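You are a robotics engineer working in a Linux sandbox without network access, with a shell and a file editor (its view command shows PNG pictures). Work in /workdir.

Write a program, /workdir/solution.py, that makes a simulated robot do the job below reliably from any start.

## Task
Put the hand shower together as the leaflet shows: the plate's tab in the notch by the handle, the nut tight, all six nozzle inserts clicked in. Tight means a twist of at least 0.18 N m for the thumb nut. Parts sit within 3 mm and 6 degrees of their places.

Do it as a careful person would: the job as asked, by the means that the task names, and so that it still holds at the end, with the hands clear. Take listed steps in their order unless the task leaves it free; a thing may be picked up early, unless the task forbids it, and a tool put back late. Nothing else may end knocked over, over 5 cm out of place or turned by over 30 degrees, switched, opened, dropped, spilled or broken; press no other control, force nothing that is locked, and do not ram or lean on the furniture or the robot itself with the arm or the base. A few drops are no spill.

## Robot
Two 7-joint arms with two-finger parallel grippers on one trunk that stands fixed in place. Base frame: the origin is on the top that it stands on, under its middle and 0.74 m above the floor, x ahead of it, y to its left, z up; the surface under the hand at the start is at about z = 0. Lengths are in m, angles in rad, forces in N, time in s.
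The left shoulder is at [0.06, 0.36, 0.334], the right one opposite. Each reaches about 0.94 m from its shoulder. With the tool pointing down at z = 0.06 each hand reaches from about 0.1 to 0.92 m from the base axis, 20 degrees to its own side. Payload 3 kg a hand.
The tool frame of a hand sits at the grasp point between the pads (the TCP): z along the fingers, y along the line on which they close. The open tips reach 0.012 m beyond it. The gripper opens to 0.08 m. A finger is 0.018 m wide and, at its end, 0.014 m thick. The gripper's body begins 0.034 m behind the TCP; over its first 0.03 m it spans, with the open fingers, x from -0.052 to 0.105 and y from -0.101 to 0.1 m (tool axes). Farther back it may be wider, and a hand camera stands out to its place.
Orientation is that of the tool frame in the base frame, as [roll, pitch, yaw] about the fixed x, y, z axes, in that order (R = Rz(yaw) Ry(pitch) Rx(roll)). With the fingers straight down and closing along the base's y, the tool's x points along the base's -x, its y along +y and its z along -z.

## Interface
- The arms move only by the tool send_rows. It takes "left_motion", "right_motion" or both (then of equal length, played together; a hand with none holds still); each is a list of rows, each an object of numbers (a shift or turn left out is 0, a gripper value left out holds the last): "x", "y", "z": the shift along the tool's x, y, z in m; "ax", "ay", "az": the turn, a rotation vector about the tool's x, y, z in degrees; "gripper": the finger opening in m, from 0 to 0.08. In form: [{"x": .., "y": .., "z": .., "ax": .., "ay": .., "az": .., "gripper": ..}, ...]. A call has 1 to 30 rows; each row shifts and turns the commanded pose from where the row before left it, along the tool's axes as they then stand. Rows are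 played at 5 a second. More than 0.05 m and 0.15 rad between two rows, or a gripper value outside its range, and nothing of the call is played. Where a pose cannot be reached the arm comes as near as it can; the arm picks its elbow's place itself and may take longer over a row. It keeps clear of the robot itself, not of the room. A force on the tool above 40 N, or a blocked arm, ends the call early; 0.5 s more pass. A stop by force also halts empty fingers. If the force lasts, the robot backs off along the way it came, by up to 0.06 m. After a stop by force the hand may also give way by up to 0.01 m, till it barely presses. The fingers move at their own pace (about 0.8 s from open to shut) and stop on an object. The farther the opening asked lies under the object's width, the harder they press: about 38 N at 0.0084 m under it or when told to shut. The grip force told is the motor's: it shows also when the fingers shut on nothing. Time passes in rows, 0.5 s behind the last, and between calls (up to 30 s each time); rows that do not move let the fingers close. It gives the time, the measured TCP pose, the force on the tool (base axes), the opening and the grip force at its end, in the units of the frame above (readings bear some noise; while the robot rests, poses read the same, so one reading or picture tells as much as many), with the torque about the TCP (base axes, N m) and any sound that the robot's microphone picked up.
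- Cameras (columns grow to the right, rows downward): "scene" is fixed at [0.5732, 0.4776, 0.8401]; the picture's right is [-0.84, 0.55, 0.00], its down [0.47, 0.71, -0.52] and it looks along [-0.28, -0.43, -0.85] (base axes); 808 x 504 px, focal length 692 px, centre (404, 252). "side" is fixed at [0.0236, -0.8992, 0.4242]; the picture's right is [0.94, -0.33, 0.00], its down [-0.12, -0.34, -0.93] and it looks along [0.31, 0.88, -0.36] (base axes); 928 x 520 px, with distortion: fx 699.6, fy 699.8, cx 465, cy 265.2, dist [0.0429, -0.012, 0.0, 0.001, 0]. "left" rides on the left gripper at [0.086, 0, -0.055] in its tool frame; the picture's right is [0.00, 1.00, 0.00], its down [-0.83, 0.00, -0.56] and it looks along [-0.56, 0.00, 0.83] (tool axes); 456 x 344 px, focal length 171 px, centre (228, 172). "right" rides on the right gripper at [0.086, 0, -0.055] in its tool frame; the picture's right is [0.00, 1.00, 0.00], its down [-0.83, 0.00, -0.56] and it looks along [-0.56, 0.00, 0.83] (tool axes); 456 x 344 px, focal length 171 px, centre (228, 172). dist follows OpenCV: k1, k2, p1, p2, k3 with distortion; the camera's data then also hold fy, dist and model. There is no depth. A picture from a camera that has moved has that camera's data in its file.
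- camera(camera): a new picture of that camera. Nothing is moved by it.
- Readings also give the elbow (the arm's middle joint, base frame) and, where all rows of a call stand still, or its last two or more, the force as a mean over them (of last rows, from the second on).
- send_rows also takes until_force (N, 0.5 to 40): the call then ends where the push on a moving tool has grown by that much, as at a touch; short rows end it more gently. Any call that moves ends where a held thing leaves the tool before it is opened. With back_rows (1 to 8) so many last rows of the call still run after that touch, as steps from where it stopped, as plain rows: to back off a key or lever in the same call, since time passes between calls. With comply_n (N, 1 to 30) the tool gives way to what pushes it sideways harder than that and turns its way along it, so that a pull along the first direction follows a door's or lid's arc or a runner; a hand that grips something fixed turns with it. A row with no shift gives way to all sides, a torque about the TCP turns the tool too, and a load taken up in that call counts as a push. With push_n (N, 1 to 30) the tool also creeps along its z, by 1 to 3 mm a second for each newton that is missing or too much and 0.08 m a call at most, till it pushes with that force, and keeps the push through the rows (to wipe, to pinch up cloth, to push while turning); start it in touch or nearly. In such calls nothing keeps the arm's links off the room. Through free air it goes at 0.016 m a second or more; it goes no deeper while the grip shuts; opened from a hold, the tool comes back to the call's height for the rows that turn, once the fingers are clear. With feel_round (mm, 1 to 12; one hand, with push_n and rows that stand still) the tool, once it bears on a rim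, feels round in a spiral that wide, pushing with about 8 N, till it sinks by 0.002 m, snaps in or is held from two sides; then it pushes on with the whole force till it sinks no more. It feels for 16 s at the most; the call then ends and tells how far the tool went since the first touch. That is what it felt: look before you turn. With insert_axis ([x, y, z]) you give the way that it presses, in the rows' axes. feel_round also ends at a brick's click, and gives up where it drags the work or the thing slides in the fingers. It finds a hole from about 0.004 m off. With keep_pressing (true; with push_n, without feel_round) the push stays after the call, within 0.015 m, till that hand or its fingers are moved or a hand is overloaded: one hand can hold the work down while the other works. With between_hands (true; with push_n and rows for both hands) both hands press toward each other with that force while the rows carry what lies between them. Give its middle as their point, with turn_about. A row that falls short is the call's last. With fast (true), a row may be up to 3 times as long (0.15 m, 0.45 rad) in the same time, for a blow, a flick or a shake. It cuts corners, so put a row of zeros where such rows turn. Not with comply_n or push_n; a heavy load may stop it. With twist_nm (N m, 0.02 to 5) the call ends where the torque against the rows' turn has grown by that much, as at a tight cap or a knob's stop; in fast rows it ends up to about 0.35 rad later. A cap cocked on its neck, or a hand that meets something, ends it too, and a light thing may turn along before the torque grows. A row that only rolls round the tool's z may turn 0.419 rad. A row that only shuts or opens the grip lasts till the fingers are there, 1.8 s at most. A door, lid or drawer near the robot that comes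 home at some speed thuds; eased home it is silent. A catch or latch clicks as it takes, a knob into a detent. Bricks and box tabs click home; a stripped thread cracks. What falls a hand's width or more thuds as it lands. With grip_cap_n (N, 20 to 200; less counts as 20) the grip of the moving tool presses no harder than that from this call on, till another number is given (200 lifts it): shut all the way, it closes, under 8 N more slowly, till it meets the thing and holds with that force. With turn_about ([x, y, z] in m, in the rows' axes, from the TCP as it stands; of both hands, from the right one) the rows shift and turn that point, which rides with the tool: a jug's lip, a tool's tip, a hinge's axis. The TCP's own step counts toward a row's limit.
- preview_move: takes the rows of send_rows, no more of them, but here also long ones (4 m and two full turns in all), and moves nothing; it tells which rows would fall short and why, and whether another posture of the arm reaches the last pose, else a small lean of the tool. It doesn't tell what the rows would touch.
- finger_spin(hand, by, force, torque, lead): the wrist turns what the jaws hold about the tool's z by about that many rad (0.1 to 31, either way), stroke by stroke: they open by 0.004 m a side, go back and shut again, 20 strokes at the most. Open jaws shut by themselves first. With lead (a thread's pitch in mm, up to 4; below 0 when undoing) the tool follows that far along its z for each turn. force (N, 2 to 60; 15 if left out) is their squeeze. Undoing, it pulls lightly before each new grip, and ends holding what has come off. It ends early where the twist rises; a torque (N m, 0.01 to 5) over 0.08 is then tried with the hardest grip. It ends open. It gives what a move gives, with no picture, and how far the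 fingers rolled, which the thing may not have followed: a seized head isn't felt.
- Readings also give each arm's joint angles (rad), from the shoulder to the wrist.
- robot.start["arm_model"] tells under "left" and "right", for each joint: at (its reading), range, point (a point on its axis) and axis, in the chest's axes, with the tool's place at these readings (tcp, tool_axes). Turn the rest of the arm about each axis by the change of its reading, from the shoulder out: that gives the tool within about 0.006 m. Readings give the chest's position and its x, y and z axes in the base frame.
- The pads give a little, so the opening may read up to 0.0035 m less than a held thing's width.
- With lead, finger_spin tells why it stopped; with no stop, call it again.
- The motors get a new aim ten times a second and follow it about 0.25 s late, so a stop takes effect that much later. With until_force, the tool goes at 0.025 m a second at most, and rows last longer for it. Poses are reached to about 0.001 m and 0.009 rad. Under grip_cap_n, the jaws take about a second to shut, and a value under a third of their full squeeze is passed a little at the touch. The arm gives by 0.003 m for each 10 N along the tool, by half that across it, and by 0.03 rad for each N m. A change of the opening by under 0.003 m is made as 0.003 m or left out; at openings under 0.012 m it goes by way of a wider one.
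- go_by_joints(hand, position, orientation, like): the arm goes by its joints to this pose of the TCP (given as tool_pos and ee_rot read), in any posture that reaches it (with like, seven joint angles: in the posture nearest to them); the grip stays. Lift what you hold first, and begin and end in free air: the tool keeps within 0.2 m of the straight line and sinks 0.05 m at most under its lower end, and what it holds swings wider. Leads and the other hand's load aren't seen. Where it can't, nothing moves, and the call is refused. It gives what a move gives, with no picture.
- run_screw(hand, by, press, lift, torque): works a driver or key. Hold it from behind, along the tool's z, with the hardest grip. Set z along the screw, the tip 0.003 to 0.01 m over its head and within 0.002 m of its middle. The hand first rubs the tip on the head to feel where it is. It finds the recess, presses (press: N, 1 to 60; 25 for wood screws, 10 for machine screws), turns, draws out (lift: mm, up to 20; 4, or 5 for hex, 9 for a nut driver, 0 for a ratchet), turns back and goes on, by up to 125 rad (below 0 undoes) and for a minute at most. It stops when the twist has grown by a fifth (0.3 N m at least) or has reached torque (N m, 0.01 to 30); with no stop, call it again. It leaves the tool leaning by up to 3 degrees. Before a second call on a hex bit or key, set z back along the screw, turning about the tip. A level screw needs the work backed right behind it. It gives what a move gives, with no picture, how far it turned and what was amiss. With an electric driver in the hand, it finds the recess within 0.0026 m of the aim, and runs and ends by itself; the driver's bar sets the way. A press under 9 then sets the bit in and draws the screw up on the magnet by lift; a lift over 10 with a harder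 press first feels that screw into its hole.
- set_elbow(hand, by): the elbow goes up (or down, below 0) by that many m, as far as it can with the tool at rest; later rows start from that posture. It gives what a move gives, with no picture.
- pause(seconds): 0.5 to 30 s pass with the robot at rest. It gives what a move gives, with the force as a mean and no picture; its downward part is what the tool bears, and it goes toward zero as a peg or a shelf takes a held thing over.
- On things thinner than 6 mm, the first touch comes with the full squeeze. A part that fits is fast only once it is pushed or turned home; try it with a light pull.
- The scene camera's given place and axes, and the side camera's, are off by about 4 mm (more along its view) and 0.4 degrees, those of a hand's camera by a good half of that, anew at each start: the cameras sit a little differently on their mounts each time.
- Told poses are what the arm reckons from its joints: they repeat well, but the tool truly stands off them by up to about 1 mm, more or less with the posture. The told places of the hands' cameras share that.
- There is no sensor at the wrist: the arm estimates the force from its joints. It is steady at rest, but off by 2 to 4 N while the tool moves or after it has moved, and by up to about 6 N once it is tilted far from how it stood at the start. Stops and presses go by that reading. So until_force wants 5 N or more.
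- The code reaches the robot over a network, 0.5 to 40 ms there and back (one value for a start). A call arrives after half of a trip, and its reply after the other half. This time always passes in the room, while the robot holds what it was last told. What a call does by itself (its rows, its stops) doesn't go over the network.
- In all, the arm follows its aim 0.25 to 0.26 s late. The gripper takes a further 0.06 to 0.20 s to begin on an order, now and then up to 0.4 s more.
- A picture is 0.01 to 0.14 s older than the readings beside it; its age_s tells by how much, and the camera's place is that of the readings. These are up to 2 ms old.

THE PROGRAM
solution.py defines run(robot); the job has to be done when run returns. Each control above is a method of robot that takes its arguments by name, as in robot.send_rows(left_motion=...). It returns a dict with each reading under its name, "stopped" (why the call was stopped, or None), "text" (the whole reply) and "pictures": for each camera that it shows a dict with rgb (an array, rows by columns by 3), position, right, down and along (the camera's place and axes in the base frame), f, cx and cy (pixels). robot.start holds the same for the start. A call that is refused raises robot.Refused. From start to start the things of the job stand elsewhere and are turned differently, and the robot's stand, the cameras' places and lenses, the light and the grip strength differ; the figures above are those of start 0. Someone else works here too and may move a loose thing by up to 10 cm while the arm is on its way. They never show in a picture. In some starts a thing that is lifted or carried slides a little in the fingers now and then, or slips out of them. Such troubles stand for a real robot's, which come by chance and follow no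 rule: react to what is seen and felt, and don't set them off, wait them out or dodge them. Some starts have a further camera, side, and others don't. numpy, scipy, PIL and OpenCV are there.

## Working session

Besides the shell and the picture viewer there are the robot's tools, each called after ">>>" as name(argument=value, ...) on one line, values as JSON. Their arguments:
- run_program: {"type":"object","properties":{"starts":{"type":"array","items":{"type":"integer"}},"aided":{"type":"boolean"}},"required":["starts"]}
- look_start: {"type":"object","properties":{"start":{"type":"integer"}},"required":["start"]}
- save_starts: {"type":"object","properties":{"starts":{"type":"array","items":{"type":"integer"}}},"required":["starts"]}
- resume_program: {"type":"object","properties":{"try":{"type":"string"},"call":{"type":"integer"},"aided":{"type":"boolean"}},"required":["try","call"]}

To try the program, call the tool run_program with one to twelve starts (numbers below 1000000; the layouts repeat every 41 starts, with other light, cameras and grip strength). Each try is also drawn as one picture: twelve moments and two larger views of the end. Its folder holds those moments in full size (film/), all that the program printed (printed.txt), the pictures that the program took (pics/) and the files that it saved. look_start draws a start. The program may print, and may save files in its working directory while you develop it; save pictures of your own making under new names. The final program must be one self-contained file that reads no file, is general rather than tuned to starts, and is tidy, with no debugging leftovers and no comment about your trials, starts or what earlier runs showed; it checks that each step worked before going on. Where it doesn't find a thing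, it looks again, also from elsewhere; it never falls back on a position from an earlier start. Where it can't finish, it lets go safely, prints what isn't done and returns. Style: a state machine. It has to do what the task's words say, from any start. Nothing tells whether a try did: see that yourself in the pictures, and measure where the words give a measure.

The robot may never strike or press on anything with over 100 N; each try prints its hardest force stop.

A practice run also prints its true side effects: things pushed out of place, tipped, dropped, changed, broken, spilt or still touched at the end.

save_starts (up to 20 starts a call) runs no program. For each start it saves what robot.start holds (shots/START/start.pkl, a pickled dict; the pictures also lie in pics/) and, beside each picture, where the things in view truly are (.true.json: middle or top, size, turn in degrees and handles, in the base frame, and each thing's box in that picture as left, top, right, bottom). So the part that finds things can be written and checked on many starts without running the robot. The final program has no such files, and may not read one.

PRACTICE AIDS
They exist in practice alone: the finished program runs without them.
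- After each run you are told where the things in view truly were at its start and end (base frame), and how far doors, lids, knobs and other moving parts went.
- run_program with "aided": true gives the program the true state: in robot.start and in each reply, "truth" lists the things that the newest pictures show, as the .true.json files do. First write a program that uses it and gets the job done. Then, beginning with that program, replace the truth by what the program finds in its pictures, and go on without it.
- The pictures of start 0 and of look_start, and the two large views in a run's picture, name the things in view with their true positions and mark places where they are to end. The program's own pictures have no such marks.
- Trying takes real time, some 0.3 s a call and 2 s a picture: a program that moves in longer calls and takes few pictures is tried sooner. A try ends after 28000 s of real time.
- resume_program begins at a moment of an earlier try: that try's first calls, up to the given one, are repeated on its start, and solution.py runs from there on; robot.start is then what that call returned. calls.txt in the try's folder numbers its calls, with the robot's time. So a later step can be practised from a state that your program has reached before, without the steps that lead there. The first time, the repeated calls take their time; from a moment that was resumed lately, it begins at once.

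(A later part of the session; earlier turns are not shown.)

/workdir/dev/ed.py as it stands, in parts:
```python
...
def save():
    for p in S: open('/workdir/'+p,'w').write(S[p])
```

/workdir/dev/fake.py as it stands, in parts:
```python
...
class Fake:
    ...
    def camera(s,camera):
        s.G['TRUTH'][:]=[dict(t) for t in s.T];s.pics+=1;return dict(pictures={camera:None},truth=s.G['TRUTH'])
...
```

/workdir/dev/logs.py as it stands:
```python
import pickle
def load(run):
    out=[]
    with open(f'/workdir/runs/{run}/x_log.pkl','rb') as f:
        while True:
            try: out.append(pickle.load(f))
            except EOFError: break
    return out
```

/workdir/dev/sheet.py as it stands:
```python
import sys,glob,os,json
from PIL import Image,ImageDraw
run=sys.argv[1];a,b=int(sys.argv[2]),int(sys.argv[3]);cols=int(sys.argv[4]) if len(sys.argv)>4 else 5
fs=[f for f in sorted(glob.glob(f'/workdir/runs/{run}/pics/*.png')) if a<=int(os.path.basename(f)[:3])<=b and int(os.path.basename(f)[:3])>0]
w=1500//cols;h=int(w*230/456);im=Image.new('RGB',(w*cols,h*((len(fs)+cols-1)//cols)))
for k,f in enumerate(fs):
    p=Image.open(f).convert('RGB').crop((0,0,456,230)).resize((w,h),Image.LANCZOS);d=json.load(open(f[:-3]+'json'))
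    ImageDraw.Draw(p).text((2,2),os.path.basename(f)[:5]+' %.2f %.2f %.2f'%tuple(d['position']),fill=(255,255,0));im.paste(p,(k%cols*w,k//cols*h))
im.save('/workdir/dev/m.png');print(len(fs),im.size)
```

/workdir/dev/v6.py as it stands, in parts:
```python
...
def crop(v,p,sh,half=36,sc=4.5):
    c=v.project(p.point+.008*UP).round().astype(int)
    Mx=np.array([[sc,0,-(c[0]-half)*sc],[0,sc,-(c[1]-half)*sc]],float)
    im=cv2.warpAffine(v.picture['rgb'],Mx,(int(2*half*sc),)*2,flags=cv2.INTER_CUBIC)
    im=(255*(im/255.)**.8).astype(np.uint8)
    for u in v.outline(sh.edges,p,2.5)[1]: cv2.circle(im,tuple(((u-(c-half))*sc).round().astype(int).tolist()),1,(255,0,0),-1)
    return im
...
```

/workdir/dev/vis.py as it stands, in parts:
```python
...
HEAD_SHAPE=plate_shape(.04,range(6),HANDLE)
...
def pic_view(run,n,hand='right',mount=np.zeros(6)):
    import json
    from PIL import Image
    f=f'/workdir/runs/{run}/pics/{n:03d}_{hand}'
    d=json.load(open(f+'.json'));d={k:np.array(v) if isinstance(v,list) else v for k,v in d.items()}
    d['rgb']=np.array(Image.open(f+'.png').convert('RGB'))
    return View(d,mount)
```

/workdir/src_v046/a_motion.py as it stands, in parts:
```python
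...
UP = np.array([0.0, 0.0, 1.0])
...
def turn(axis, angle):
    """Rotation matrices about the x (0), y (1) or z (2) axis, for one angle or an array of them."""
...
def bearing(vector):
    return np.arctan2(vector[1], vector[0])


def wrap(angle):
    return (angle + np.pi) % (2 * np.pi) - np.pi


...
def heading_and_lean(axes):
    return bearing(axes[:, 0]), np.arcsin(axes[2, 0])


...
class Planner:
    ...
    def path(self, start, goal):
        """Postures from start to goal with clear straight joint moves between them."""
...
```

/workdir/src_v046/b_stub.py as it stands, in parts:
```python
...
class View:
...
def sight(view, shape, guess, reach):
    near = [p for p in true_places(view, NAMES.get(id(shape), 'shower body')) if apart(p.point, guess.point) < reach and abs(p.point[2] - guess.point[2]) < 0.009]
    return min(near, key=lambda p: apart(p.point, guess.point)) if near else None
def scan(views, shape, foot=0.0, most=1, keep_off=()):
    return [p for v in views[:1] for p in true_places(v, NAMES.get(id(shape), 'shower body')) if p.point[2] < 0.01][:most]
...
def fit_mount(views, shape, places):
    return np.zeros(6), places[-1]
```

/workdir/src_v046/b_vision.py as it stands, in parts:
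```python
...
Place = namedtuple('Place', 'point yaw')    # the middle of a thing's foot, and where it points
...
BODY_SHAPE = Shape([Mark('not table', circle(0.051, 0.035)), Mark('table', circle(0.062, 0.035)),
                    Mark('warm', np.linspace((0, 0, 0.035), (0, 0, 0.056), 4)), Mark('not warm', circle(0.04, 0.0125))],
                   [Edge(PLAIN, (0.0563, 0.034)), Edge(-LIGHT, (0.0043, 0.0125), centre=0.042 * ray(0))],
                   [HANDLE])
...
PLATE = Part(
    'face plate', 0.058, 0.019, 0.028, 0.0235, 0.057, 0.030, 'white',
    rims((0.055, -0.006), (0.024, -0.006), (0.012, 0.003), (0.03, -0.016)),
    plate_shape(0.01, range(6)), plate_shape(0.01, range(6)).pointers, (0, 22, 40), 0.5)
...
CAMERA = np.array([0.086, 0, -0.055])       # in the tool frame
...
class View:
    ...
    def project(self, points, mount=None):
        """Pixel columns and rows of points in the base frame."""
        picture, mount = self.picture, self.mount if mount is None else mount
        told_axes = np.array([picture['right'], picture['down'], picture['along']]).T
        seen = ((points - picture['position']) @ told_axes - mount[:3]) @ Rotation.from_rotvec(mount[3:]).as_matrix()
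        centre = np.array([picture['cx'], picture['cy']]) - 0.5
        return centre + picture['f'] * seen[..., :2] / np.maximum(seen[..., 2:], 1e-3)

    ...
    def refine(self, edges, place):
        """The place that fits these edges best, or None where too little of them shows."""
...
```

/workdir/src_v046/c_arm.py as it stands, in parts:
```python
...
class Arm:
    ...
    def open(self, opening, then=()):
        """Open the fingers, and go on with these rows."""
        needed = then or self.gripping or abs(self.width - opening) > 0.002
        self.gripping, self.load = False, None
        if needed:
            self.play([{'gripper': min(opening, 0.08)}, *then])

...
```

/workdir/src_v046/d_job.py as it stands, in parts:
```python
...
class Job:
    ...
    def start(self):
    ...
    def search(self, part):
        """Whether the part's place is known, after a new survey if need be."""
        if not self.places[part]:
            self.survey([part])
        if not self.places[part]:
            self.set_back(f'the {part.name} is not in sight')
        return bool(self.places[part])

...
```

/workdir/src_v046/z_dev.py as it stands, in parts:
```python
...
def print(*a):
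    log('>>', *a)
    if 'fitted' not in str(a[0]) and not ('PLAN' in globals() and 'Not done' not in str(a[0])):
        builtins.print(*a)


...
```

View /workdir/dev/m.png

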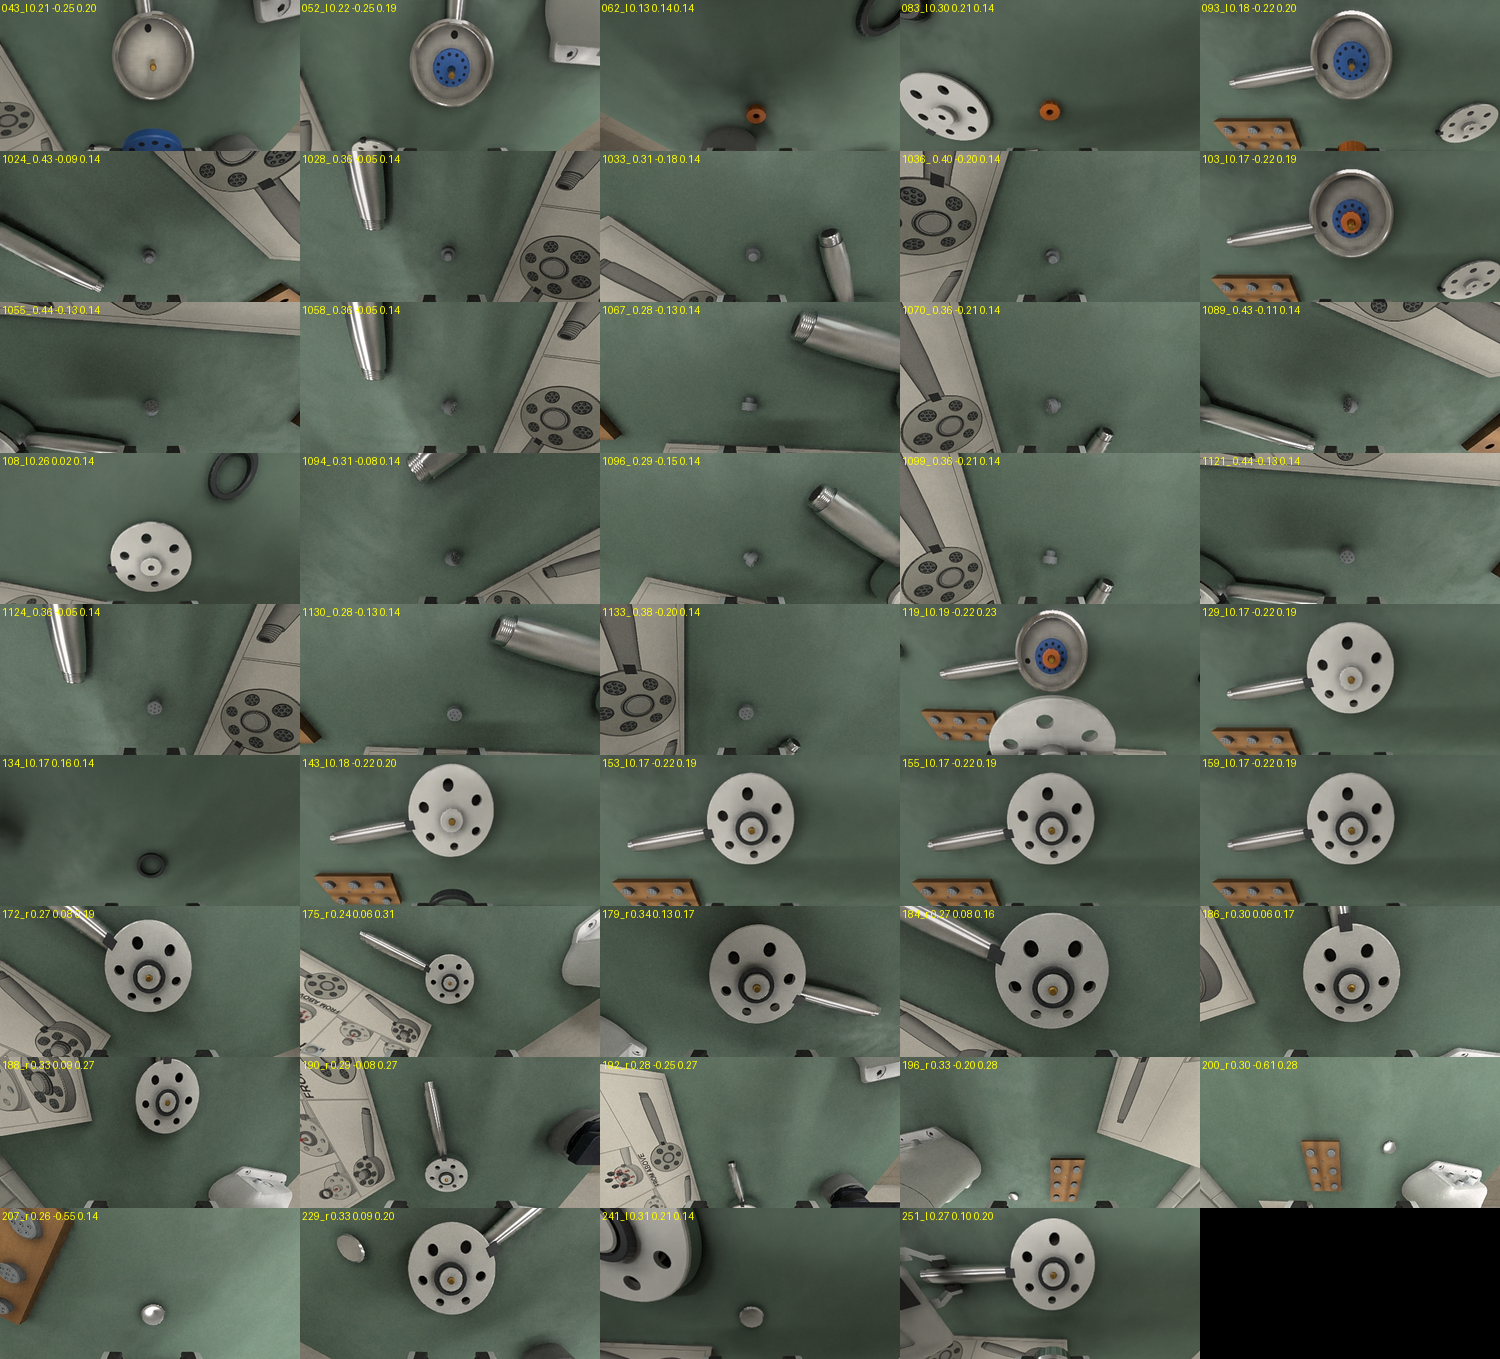

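```bash
cd /workdir; sed -i 's/int(os.path.basename(f)\[:3\])/int(os.path.basename(f).split("_")[0])/g; s/sorted(glob.glob(\(f.*png.\)))/sorted(glob.glob(\1),key=lambda f:int(os.path.basename(f).split("_")[0]))/' dev/sheet.py; python3 dev/sheet.py 046_start120 251 520 4; cat runs/046_start120/calls.txt | sed -n 226,470p | awk '{printf "%s:%s%s ", $1, $2, substr($4,1,1)}' | cut -c1-2600
```

```text
17 (1500, 945)
226:279.1s 227:284.6s 228:286.9s 229:288.2s 230:289.9s 231:292.2s 232:293.5s 233:294.7s 234:297.0s 235:298.6s 236:304.1s 237:306.3s 238:307.6s 239:309.4s 240:311.7s 241:313.0s 242:314.9s 243:317.2s 244:318.3s 245:323.8s 246:326.1s 247:327.4s 248:329.5s 249:331.8s 250:333.1s 251:335.2s 252:337.9s 253:339.3s 254:340.7s 255:343.1s 256:344.7s 257:350.6s 258:352.9s 259:354.0s 260:356.5s 261:358.8s 262:359.9s 263:361.8s 264:364.2s 265:365.5s 266:366.4s 267:368.7s 268:370.3s 269:379.0s 270:381.3s 271:383.1s 272:384.1s 273:386.4s 274:387.6s 275:388.5s 276:390.8s 277:391.7s 278:393.1g 279:393.1c 280:394.5g 281:394.5p 282:394.5c 283:395.6s 284:397.7s 285:399.1s 286:400.4s 287:401.1s 288:403.4s 289:405.2s 290:408.3s 291:410.6s 292:412.2s 293:415.1s 294:417.4s 295:418.7s 296:419.6s 297:421.9s 298:423.5s 299:424.5s 300:426.8s 301:428.5s 302:429.4s 303:431.8s 304:433.4s 305:434.4s 306:436.7s 307:437.6s 308:438.6g 309:438.6c 310:440.3g 311:441.6g 312:441.6p 313:441.6c 314:442.8s 315:444.9s 316:446.3s 317:447.5s 318:448.3s 319:450.6s 320:451.9s 321:455.3s 322:457.6s 323:459.2s 324:460.3s 325:462.4s 326:463.5s 327:464.4s 328:466.8s 329:467.7s 330:468.7g 331:468.7c 332:470.1g 333:470.1p 334:470.1c 335:471.2s 336:471.9s 337:472.6s 338:474.8s 339:476.4s 340:477.6s 341:478.4s 342:480.5s 343:481.6s 344:482.7s 345:485.0s 346:486.1s 347:487.2s 348:489.5s 349:490.8s 350:491.8s 351:494.1s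 352:495.1s 353:497.0g 354:497.0c 355:498.7g 356:498.7p 357:498.7c 358:499.9s 359:500.6s 360:502.7s 361:504.1s 362:505.3s 363:506.2s 364:508.6s 365:509.9s 366:510.9s 367:513.2s 368:514.8s 369:518.1s 370:520.4s 371:521.5s 372:522.4s 373:524.7s 374:526.3s 375:527.3s 376:529.6s 377:531.3s 378:533.1s 379:535.5s 380:536.6s 381:538.9s 382:541.2s 383:542.1s 384:543.4g 385:543.4c 386:544.5g 387:544.5p 388:544.5c 389:545.6s 390:546.3s 391:548.4s 392:549.9s 393:551.1s 394:551.8s 395:554.0s 396:555.6s 397:556.8s 398:559.5s 399:561.1s 400:562.2s 401:564.6s 402:566.2s 403:567.3s 404:569.8s 405:570.7s 406:571.9g 407:571.9c 408:573.2g 409:573.2p 410:573.2c 411:574.4s 412:575.1s 413:575.8s 414:577.9s 415:579.5s 416:580.7s 417:581.6s 418:583.7s 419:585.3s 420:586.3s 421:588.6s 422:590.2s 423:591.2s 424:593.5s 425:594.6s 426:596.2s 427:598.5s 428:599.5s 429:600.4g 430:600.5c 431:602.3g 432:603.2s 433:604.5s 434:607.1g 435:607.1p 436:607.1c 437:608.0s 438:608.7s 439:609.4s 440:611.5s 441:612.4s 442:614.4s 443:615.5s 444:617.0g 445:619.2g 446:621.1g 447:622.8g 448:622.8p 449:622.8c 450:624.9s 451:625.6s 452:626.3s 453:627.0s 454:628.4s 455:629.4s 456:646.5s 457:647.4s 458:648.5g 459:648.5p 460:648.5c 461:649.8s 462:
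```

View /workdir/dev/m.png

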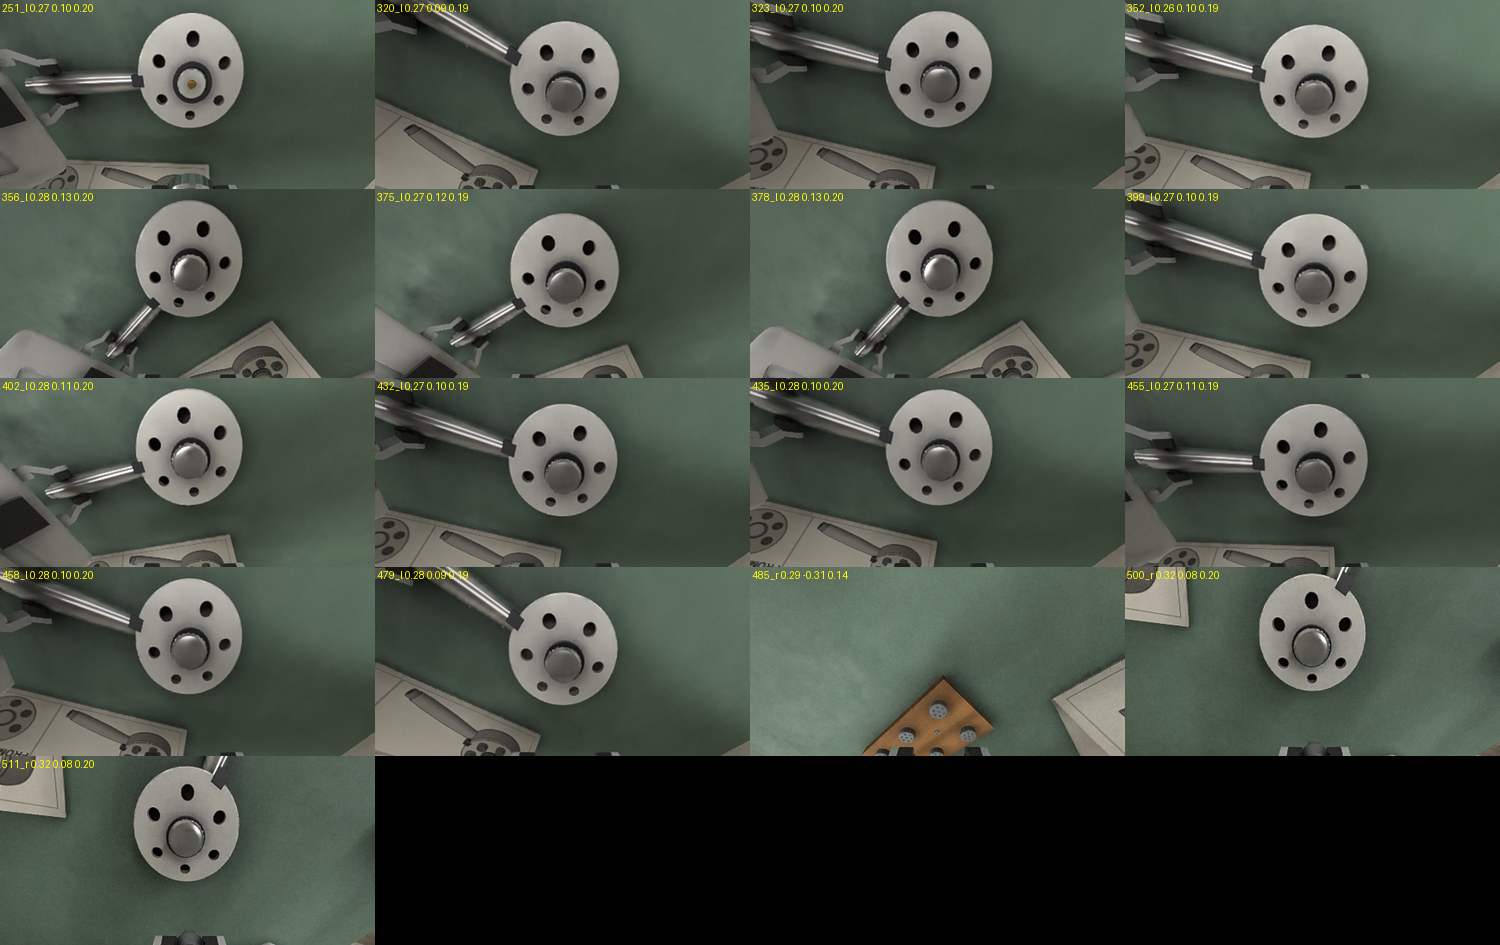

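```bash
cd /workdir; cat > dev/top.py <<'E'
# rectified top views of the head: python3 dev/top.py RUN n,n,n [z]
import sys;sys.path.insert(0,'/workdir/dev')
from vis import *
import glob,os
from PIL import Image,ImageDraw
def get(run,n):
    f=glob.glob(f'/workdir/runs/{run}/pics/{n:03d}_*.png')[0];return pic_view(run,n,f.split('_')[-1][:-4])
if __name__=='__main__':
  tiles=[]
  for arg in sys.argv[1:]:
    run,ns=arg.split(':')
    for n in map(int,ns.split(',')):
        v=get(run,n);pl=scan([v],HEAD_SHAPE) or scan([v],BODY_SHAPE)
        if not pl: print(n,'none');continue
        p,yaw=pl[0];u,w=np.meshgrid(np.linspace(.03,.13,300),np.linspace(.035,-.035,210))
        pts=p+np.stack([u,w,0*u+.037],-1)@turn(2,-yaw);px=v.project(pts).astype(np.float32)
        t=Image.fromarray(cv2.remap(v.picture['rgb'],px[...,0],px[...,1],cv2.INTER_CUBIC));d=ImageDraw.Draw(t)
        d.text((2,2),f'{run[-3:]} {n} yaw {np.degrees(yaw):.1f}',fill=(255,255,0));d.line((0,105,20,105),fill=(255,0,0));d.line((280,105,300,105),fill=(255,0,0));tiles.append(t)
  im=Image.new('RGB',(1500,210*((len(tiles)+4)//5)))
  for k,t in enumerate(tiles):im.paste(t,(k%5*300,k//5*210))
  im.save('/workdir/dev/m.png')
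E
python3 dev/top.py 046_start120:93,119,129,143,159,172,179,184,186,229,251,320,356,479,500
```

```text
186 none
500 none
```

View /workdir/dev/m.png

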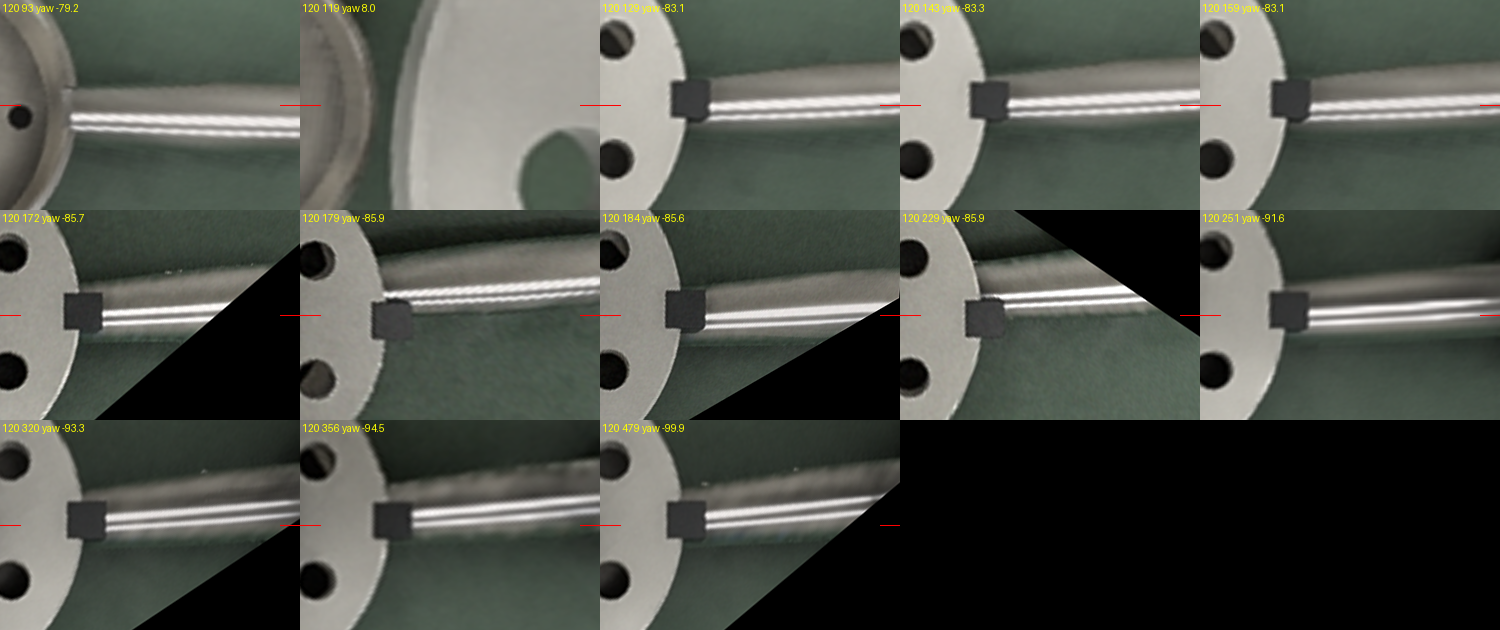

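```bash
cd /workdir; ls runs/046_start120/pics | grep "^0[123].*png" | tr '\n' ' '; cat > /tmp/t3.py <<'E'
import sys;sys.path.insert(0,'/workdir/dev')
from top import *
run='046_start120'
ns=sorted(int(os.path.basename(f).split('_')[0]) for f in glob.glob(f'/workdir/runs/{run}/pics/*_left.png'))[5:9]
print(ns)
vs=[];place=scan([get(run,ns[0])],PLATE.shape)[0]
for n in ns:
    v=get(run,n);v.mount=vs[-1].mount if vs else np.zeros(6);vs.append(v);seen=sight(v,PLATE.shape,place,.02);m,place=fit_mount(vs,PLATE.shape,[place]*(len(vs)-1)+[seen])
print(m*1e3,place.point*1e3,np.degrees(place.yaw))
def V(n,load=None):
    v=get(run,n);return View(v.picture,m,load)
v=V(108);p=sight(v,PLATE.shape,place,.025);print('108',p.point*1e3,np.degrees(p.yaw),'cam heading',np.degrees(bearing(v.picture['right']))+90)
h=scan([V(43)],BODY_SHAPE)[0]
for n in (43,52,93,103,119):
    v=V(n,PLATE if n==119 else None);h=sight(v,BODY_SHAPE,h,.015);print(n,h.point*1e3,np.degrees(h.yaw),'cam heading',np.degrees(bearing(v.picture['right']))+90)
v=V(129);h=sight(v,HEAD_SHAPE,h,.015);print(129,h.point*1e3,np.degrees(h.yaw))
Image.open(f'/workdir/runs/{run}/pics/119_left.png').resize((1368,1032),Image.LANCZOS).crop((150,0,1218,800)).save('/workdir/dev/m.png')
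E
python3 /tmp/t3.py
```

```text
010_left.png 014_left.png 016_left.png 019_left.png 021_left.png 023_left.png 028_left.png 033_left.png [19, 21, 23, 28]
[-1.81 -1.54  0.85  0.82 -3.16  3.75] [344.48  46.7    0.  ] -66.406751776194
108 [345.1   46.35   0.  ] -66.47299626721541 cam heading 194.71994148454132Traceback (most recent call last):
  File "/tmp/t3.py", line 13, in <module>
    h=scan([V(43)],BODY_SHAPE)[0]
      ~~~~~~~~~~~~~~~~~~~~~~~~^^^
IndexError: list index out of range
```

View /workdir/dev/m.png

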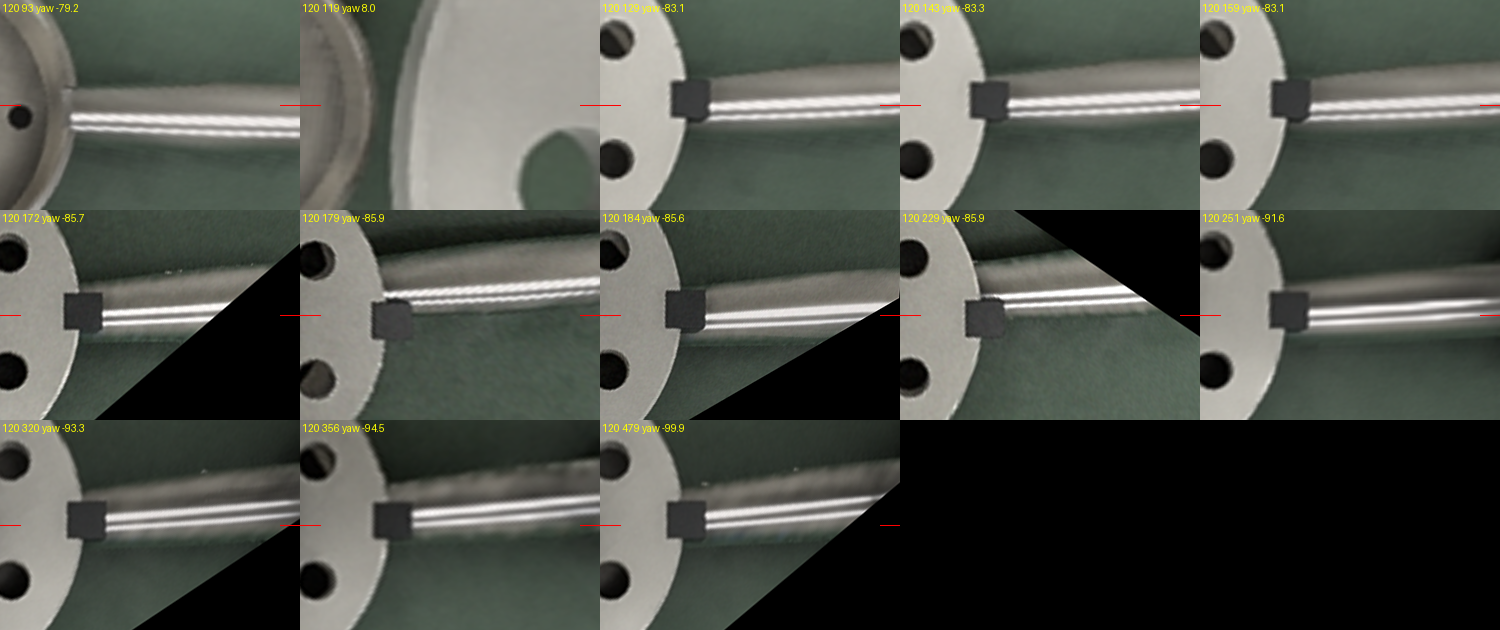

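```bash
cd /workdir; sed -i 's/^h=scan.*/h=Place(np.array([.2116,-.218,0]),np.radians(-81))/' /tmp/t3.py; python3 /tmp/t3.py
```

```text
[19, 21, 23, 28]
[-1.81 -1.54  0.85  0.82 -3.16  3.75] [344.48  46.7    0.  ] -66.406751776194
108 [345.1   46.35   0.  ] -66.47299626721541 cam heading 194.71994148454132
43 [ 210.49 -217.12    0.  ] -80.73835393380674 cam heading -89.84530177123065
52 [ 209.7  -217.28    0.  ] -80.05521730957535 cam heading -74.97705019949487
93 [ 210.   -217.33    0.  ] -80.02374506437461 cam heading 180.09740273134102
103 [ 209.82 -217.18    0.  ] -80.0460438143205 cam heading 179.9427042395855
119 [ 209.6  -216.93    0.  ] -80.12602361842347 cam heading 181.65032221619083
129 [ 209.77 -218.66    0.  ] -83.48759270797875
```

View /workdir/dev/m.png

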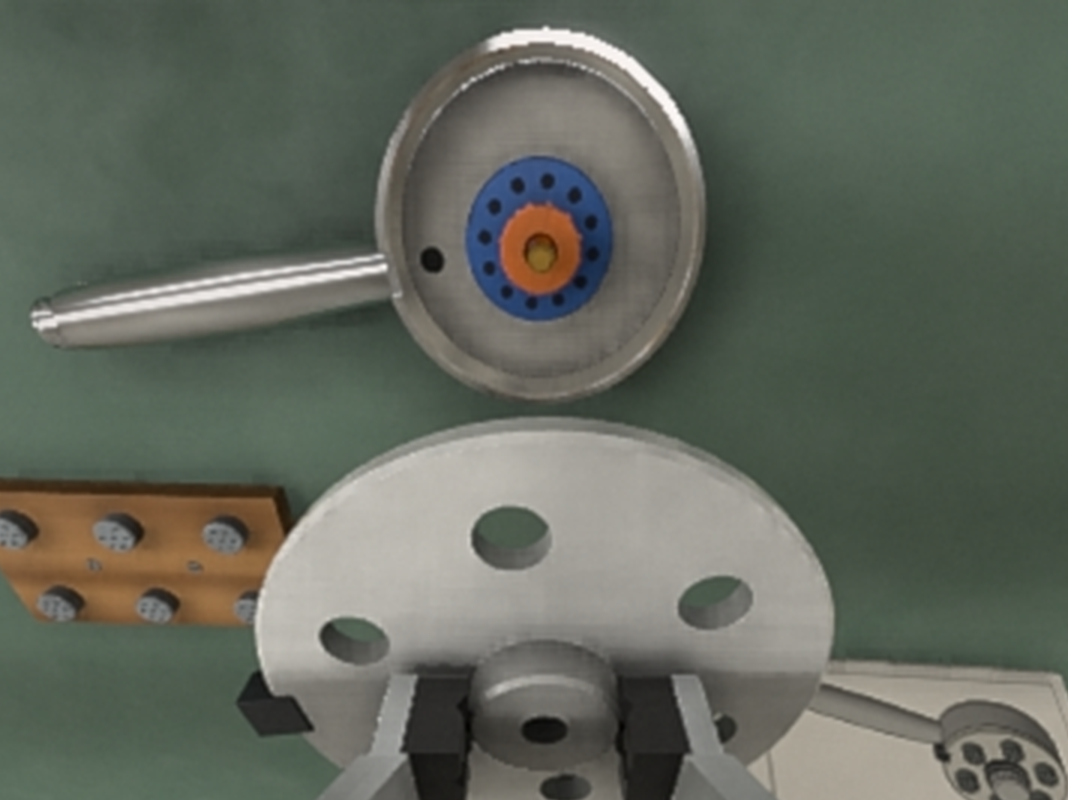

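```bash
cd /workdir; cat >> /tmp/t3.py <<'E'
v=V(119);axes=np.array([v.picture['right'],v.picture['down'],v.picture['along']]).T
Rt=axes@np.linalg.inv(np.array([[0,1,0],[-.83,0,-.56],[-.56,0,.83]]).T);Rt=Rotation.from_matrix(Rt).as_matrix();tool=v.picture['position']-Rt@CAMERA;hd=heading_and_lean(Rt)[0]
g=Place(tool-PLATE.hold*UP,hd+np.radians(98.5));p=v.refine(PLATE.shape.edges,g);print('in hand',(p.point-g.point)@Rt*1e3,np.degrees(wrap(p.yaw-hd)))
E
python3 /tmp/t3.py | tail -1; python3 - <<'E'
import glob,re,numpy as np
for part in ('flow disc','rotor','face plate','spray ring','thumb nut'):
  out=[];dy=[]
  for f in sorted(glob.glob('/workdir/runs/0[34]*_start*/x_dev.txt')):
    L=open(f).read().split('\n')
    for i,l in enumerate(L):
        if l.startswith('== put_on_stud '+part):
            seat=None;zs=[]
            for m in L[i+1:i+14]:
                if m.startswith('=='): break
                g=re.search(r"seat \[\s*\S+\s+\S+\s+(\S+?)\s*\]",m)
                if g: seat=float(g.group(1))
                g=re.search(r"dyaw (\S+)",m)
                if g: d=float(g.group(1))
                g=re.search(r"until_force': 8\} \S+ \[\s*(\S+)\s+(\S+)\s+(\S+?)\s*\]",m)
                if g and seat: zs.append((round((float(g.group(3))-seat)*1e3,1),'stopped' in m))
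            if zs: out.append(zs);dy.append(d)
  print(part,len(out),'first z',np.percentile([z[0][0] for z in out],[0,5,50,95,100]),'stopped',np.mean([z[0][1] for z in out]).round(2),'multi',[z for z in out if len(z)>1][:6])
  if part=='face plate': print(sorted(z[-1][0] for z in out)[-12:],'dyaw',np.percentile(dy,[0,5,50,95,100]))
E
```

```text
in hand [ 0.24 -0.34 -0.  ] 98.05756319677849
flow disc 51 first z [-0.5  -0.25  0.2  41.75 42.6 ] stopped 0.86 multi [[(41.7, True), (0.1, True)], [(41.8, True), (0.5, True)], [(41.1, True), (0.3, True)], [(42.3, True), (41.8, True)], [(41.7, True), (0.1, False)], [(42.6, True), (41.8, True)]]
rotor 47 first z [-0.3  -0.2   0.1  34.48 35.9 ] stopped 0.91 multi [[(33.9, True), (33.4, True)], [(32.6, True), (-0.2, False)], [(33.7, True), (33.6, True)], [(35.5, True), (2.6, True)], [(34.2, True), (33.1, True)], [(33.7, True), (32.7, True)]]
face plate 37 first z [-2.3  -0.3   0.    1.22  1.7 ] stopped 0.73 multi []
[0.1, 0.1, 0.1, 0.1, 0.1, 0.2, 0.2, 0.2, 0.3, 1.2, 1.3, 1.7] dyaw [-3.5  -1.18 -0.1   0.54  0.7 ]
spray ring 36 first z [-0.9   -0.375  0.1   15.    15.7  ] stopped 0.86 multi [[(15.3, True), (14.9, True)], [(14.7, True), (14.6, True)], [(14.6, True), (14.4, True)], [(14.6, True), (14.6, True)], [(15.7, True), (15.7, True)], [(14.9, True), (14.9, True)]]
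thumb nut 24 first z [6.6   6.715 7.    8.4   9.6  ] stopped 1.0 multi [[(9.6, True), (9.6, True)]]
```

```bash
cd /workdir; python3 - <<'E'
import glob,re,numpy as np,pickle,sys
sys.path.insert(0,'dev')
def entries(f):
    with open(f,'rb') as h:
        while True:
            try: yield pickle.load(h)
            except EOFError: return
for f in sorted(glob.glob('/workdir/runs/0[234]*_start*/x_dev.txt')):
    L=open(f).read().split('\n')
    for i,l in enumerate(L):
        if l.startswith('== put_on_stud face plate'):
            seat=None;zs=[];sl=[]
            for j,m in enumerate(L[i+1:i+14]):
                if m.startswith('=='): break
                g=re.search(r"seat \[\s*\S+\s+\S+\s+(\S+?)\s*\]",m)
                if g: seat=float(g.group(1))
                if 'dyaw' in m: sl.append(m.strip()[:70])
                g=re.search(r"until_force': 8\} \S+ \[\s*(\S+)\s+(\S+)\s+(\S+?)\s*\]",m)
                if g and seat: zs.append((round((float(g.group(3))-seat)*1e3,1),'stopped' in m))
            if zs and (abs(zs[-1][0])>.6 or any('SLID' in s for s in sl)):
                print(f[14:26],zs,sl[-1:])
                g=re.search(r'look (\d+)',' '.join(L[i+j+1:i+j+4]))
                if g:
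                    for e in entries(f.replace('x_dev.txt','x_log.pkl')):
                        if e['n'] in (int(g.group(1)),int(g.group(1))+2) and e['truth']: print('     ',e['n'],[(t['name'][-5:],t['yaw'],t['tilt'],t['centre'][2]) for t in e['truth'] if t['name'] in('face plate','shower body')])
E
```

```text
024_start4/x [(-1.2, False)] ['in hand face plate [-0.4  0.2 -1.4] tilt 0 dyaw -0.1 w 0.0283']
      18 [(' body', -91.0, 0, 0.028), ('plate', -91.0, 0, 0.04)]
      20 [(' body', -91.0, 0, 0.028), ('plate', -91.0, 0, 0.04)]
024_start6/x [(5.2, True)] ['SLID face plate [-0.2 -0.5  5.3] tilt 1 dyaw 0.5 w 0.0279']
      18 [(' body', -91.0, 0, 0.028), ('plate', -90.0, 0, 0.04)]
      20 [(' body', -91.0, 0, 0.028), ('plate', -90.0, 0, 0.04)]
033_start28/ [(1.3, True)] ['in hand face plate [-0.2 -0.6  1.6] tilt 0 dyaw 0.5 w 0.0283']
      18 [(' body', -91.0, 0, 0.028), ('plate', -89.0, 0, 0.04)]
      20 [(' body', -91.0, 0, 0.028), ('plate', -89.0, 0, 0.04)]
033_start30/ [(1.2, True)] ['SLID face plate [-1.   0.2  0.9] tilt 1 dyaw -3.5 w 0.028']
      47 [(' body', -88.0, 0, 0.028), ('plate', -88.0, 0, 0.04)]
038_start46/ [(1.7, True)] ['SLID face plate [-0.1 -0.1  2. ] tilt 0 dyaw -3.1 w 0.0281']
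      57 [(' body', -86.0, 0, 0.028), ('plate', -87.0, 0, 0.04)]
      59 [(' body', -86.0, 0, 0.028), ('plate', -87.0, 0, 0.04)]
040_start22/ [(-2.3, False)] ['in hand face plate [ 0.7  0.1 -0.1] tilt 0 dyaw 0.7 w 0.0282']
      149 [(' body', -95.0, 0, 0.028), ('plate', -64.0, 4, 0.03)]
      151 [(' body', -95.0, 0, 0.028), ('plate', -64.0, 4, 0.03)]
```

```bash
cd /workdir; python3 - <<'E'
import glob,re,numpy as np,pickle,sys
def entries(f):
    with open(f,'rb') as h:
        while True:
            try: yield pickle.load(h)
            except EOFError: return
out=[]
for f in sorted(glob.glob('/workdir/runs/0[234]*_start*/x_log.pkl')):
    if int(f[14:17])<24: continue
    prev=None
    for e in entries(f):
        if prev and prev['part']=='face plate' and e['part']=='spray ring':
            d=np.degrees((e['head'][1]-prev['head'][1]+np.pi)%(2*np.pi)-np.pi);T={t['name']:t for t in prev['truth'] or []}
            out.append((round(d,1),T and 'face plate' in T and 'shower body' in T and T['face plate']['yaw']-T['shower body']['yaw'],f[14:25]));break
        prev=e
out.sort(key=lambda o:o[0]);print(len(out),np.percentile([o[0] for o in out],[5,25,50,75,95]));print(out[:5],out[-5:])
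E
```

```text
55 [-0.53 -0.2   0.    0.2   0.53]
[(np.float64(-2.9), -1.0, '038_start46'), (np.float64(-0.6), 0.0, '024_start5/'), (np.float64(-0.6), -1.0, '029_start11'), (np.float64(-0.5), 0.0, '024_start4/'), (np.float64(-0.5), -1.0, '024_start8/')] [(np.float64(0.5), 2.0, '033_start28'), (np.float64(0.5), 0.0, '036_start45'), (np.float64(0.6), 1.0, '033_start32'), (np.float64(0.7), 1.0, '024_start6/'), (np.float64(75.1), 76.0, '042_start5/')]
```

```bash
cd /workdir; cat runs/046_start122/calls.txt | sed -n 385,440p | awk '{printf "%s:%s%s ", $1, $2, substr($4,1,1)}'; ls runs/046_start122/pics | grep "^[45].*png" | tr '\n' ' '; python3 dev/sheet.py 046_start122 395 490 4
```

```text
385:541.8s 386:543.0s 387:544.8g 388:544.9p 389:544.9c 390:545.9s 391:546.6s 392:547.4s 393:549.0s 394:553.0s 395:553.9s 396:554.8s 397:555.9g 398:555.9c 399:556.9s 400:559.6g 401:561.0g 402:561.1p 403:561.1c 404:562.8s 405:563.6s 406:564.4s 407:566.6s 408:567.7s 409:569.4s 410:570.6s 411:572.4g 412:574.0g 413:576.3g 414:576.4p 415:576.4c 416:578.1s 417:578.9s 418:579.6s 419:580.4s 420:582.2s 421:585.1s 422:586.1s 423:587.0s 424:588.0g 425:588.0c 426:589.0s 427:591.3g 428:593.5g 429:594.9g 430:594.9p 431:595.0c 432:596.0s 433:596.7s 434:598.8s 435:600.0s 436:601.7s 437:602.9s 438:604.7g 439:606.1g 440:607.4g 414_right.png 419_right.png 421_right.png 425_right.png 436_right.png 446_right.png 451_right.png 463_right.png 474_right.png 480_right.png 493_right.png 504_right.png 510_right.png 524_right.png 535_right.png 10 (1500, 567)
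```

View /workdir/dev/m.png

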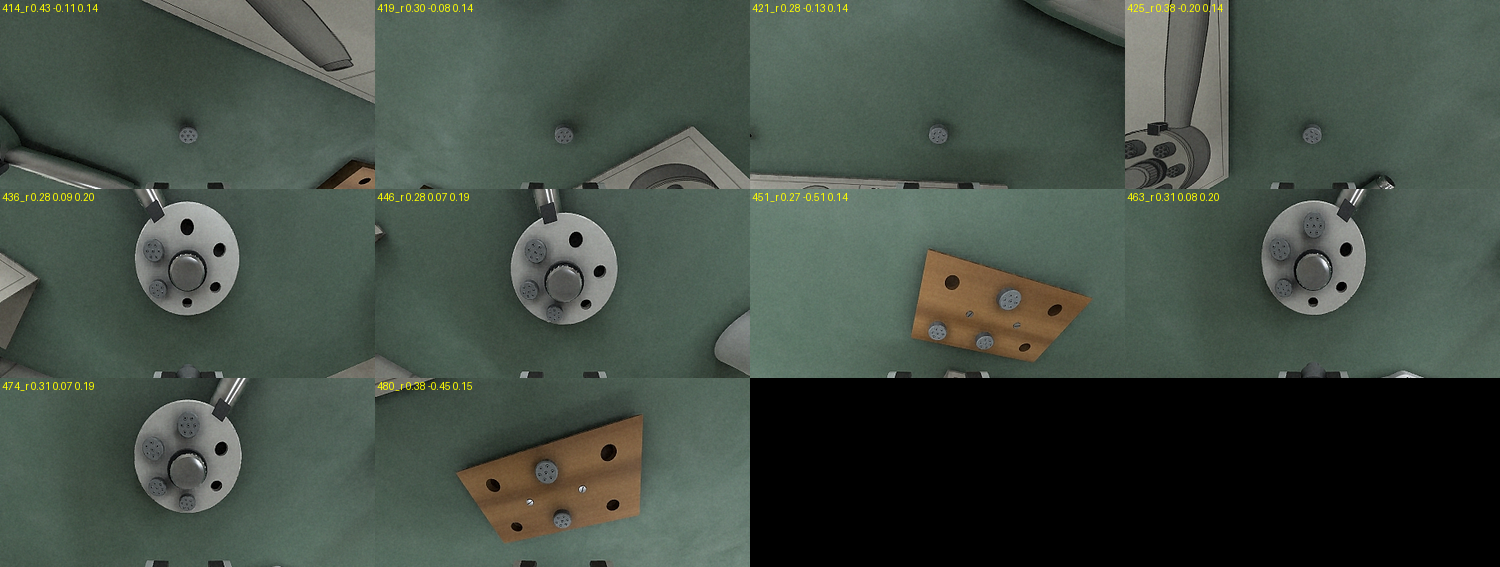

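```bash
cd /workdir; cat runs/046_start122/calls.txt | sed -n 325,372p | awk '{printf "%s:%s%s ", $1, $2, substr($4,1,1)}'; echo; ls runs/046_start122/pics | grep "^3.*png" | tr '\n' ' '; ls runs/046_start122/film; cat runs/046_start122/printed.txt | tail -8 | cut -c1-100
```

```text
325:457.2s 326:459.2g 327:461.2g 328:463.1g 329:463.1p 330:463.1c 331:464.5s 332:465.2s 333:467.1s 334:470.1s 335:471.1s 336:472.2s 337:473.2g 338:473.2c 339:474.2s 340:476.5g 341:478.7g 342:481.4g 343:483.0g 344:483.0p 345:483.0c 346:484.0s 347:484.8s 348:485.5s 349:487.7s 350:488.8s 351:490.8s 352:491.7s 353:493.5g 354:495.2g 355:496.4g 356:497.4g 357:499.3g 358:501.0g 359:502.7g 360:502.8p 361:503.7s 362:506.5s 363:507.5s 364:508.8s 365:510.9g 366:513.0g 367:515.2g 368:515.2c 369:517.4g 370:519.5g 371:521.6g 372:523.7g 
326_left.png 334_right.png 347_right.png 357_right.png 364_right.png 374_right.png 382_right.png 390_right.png 00_0s.png
01_27s.png
02_61s.png
03_86s.png
04_123s.png
05_156s.png
06_219s.png
07_273s.png
08_384s.png
09_474s.png
10_618s.png
11_661s.png
nozzle insert fitted
put_in_hole: stopped (right hand): the force on the tool passed its limit at 40 N (the readings are 
put_in_hole: stopped (right hand): the force on the tool passed its limit at 40 N (the readings are 
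nozzle insert fitted
nozzle insert fitted
nozzle insert fitted
nozzle insert fitted
The hand shower is put together.
```

```bash
cd /workdir; cat > solution.py <<'E'
def run(robot):
    print({k: v for k, v in robot.start.items() if k in ('right_tool_pos', 'right_ee_rot', 'right_joint angles', 'left_joint angles', 'right_force', 'stopped')})
    robot.camera(camera='scene')
E
```

```text
(no output)
```

>>> resume_program(try="046_start122", call=355)

```text
start 122: the program ran to its end; ended at 500 s after 1 calls; force stops 1, the hardest at 40 N; side effects: hs nozzle2 is still touched; picture: runs/049_start122/film.png
truly, at the start (base frame, m): shower body middle [0.203, -0.268, 0.028], turned -85.0 degrees; flow disc middle [0.179, -0.07, 0.005], turned -69.0 degrees; rotor middle [0.124, 0.027, 0.006], turned -125.0 degrees; face plate middle [0.347, 0.031, 0.01], turned -85.0 degrees; spray ring middle [0.144, 0.136, 0.004], turned -128.0 degrees; nozzle insert middle [0.299, -0.375, 0.015], turned -90.0 degrees; nozzle insert middle [0.299, -0.43, 0.015], turned -90.0 degrees; nozzle insert middle [0.299, -0.485, 0.015], turned -90.0 degrees; nozzle insert middle [0.351, -0.375, 0.015], turned -90.0 degrees; nozzle insert middle [0.351, -0.43, 0.015], turned -90.0 degrees; nozzle insert middle [0.351, -0.485, 0.015], turned -90.0 degrees; thumb nut middle [0.145, -0.53, 0.006], turned -93.0 degrees; leaflet middle [0.536, -0.245, 0.133], turned -94.0 degrees
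truly, at the end (base frame, m): shower body middle [0.28, 0.036, 0.028], turned -107.0 degrees; flow disc middle [0.301, 0.106, 0.017], turned -120.0 degrees; rotor middle [0.301, 0.106, 0.027], turned 135.0 degrees; face plate middle [0.3, 0.103, 0.04], turned -106.0 degrees; spray ring middle [0.301, 0.107, 0.044], turned 127.0 degrees; nozzle insert middle [0.31, 0.07, 0.041], turned 74.0 degrees; nozzle insert middle [0.299, -0.43, 0.015], turned -90.0 degrees; nozzle insert middle [0.669, -0.474, 0.308], turned -48.0 degrees; nozzle insert middle [0.337, 0.096, 0.041], turned 104.0 degrees; nozzle insert middle [0.351, -0.43, 0.015], turned -90.0 degrees; nozzle insert middle [0.351, -0.485, 0.015], turned -90.0 degrees; thumb nut middle [0.301, 0.106, 0.055], turned 157.0 degrees; leaflet middle [0.536, -0.245, 0.133], turned -94.0 degrees
{'stopped': 'stopped (right hand): the force on the tool passed its limit at 40 N (the readings are from after the stop); the commanded pose is now the measured one', 'left_joint angles': [0.127, -0.663, -0.274, 2.674, -0.188, 1.121, -0.012], 'right_tool_pos': [0.6594, -0.4753, 0.3179], 'right_ee_rot': [2.351, 0.077, 1.871], 'right_force': [1.3, -0.1, 0.3], 'right_joint angles': [-0.464, 0.03, 0.319, 2.26, 1.218, 0.271, -0.016]}
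```

>>> resume_program(try="046_start122", call=354)

```text
start 122: the program ran to its end; ended at 499 s after 1 calls; force stops 0; side effects: hs nozzle2 is still touched; picture: runs/050_start122/film.png
truly, at the start (base frame, m): shower body middle [0.203, -0.268, 0.028], turned -85.0 degrees; flow disc middle [0.179, -0.07, 0.005], turned -69.0 degrees; rotor middle [0.124, 0.027, 0.006], turned -125.0 degrees; face plate middle [0.347, 0.031, 0.01], turned -85.0 degrees; spray ring middle [0.144, 0.136, 0.004], turned -128.0 degrees; nozzle insert middle [0.299, -0.375, 0.015], turned -90.0 degrees; nozzle insert middle [0.299, -0.43, 0.015], turned -90.0 degrees; nozzle insert middle [0.299, -0.485, 0.015], turned -90.0 degrees; nozzle insert middle [0.351, -0.375, 0.015], turned -90.0 degrees; nozzle insert middle [0.351, -0.43, 0.015], turned -90.0 degrees; nozzle insert middle [0.351, -0.485, 0.015], turned -90.0 degrees; thumb nut middle [0.145, -0.53, 0.006], turned -93.0 degrees; leaflet middle [0.536, -0.245, 0.133], turned -94.0 degrees
truly, at the end (base frame, m): shower body middle [0.28, 0.036, 0.028], turned -107.0 degrees; flow disc middle [0.301, 0.106, 0.017], turned -120.0 degrees; rotor middle [0.301, 0.106, 0.027], turned 135.0 degrees; face plate middle [0.3, 0.103, 0.04], turned -106.0 degrees; spray ring middle [0.301, 0.107, 0.044], turned 127.0 degrees; nozzle insert middle [0.31, 0.07, 0.041], turned 74.0 degrees; nozzle insert middle [0.299, -0.43, 0.015], turned -90.0 degrees; nozzle insert middle [0.652, -0.562, 0.307], turned -59.0 degrees; nozzle insert middle [0.337, 0.096, 0.041], turned 104.0 degrees; nozzle insert middle [0.351, -0.43, 0.015], turned -90.0 degrees; nozzle insert middle [0.351, -0.485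, 0.015], turned -90.0 degrees; thumb nut middle [0.301, 0.106, 0.055], turned 157.0 degrees; leaflet middle [0.536, -0.245, 0.133], turned -94.0 degrees
{'stopped': None, 'left_joint angles': [0.126, -0.663, -0.276, 2.674, -0.188, 1.121, -0.012], 'right_tool_pos': [0.6423, -0.5618, 0.3171], 'right_ee_rot': [2.34, 0.028, 1.681], 'right_force': [2.0, -0.9, -0.6], 'right_joint angles': [-0.546, 0.047, 0.258, 2.241, 1.234, 0.271, 0.037]}
```

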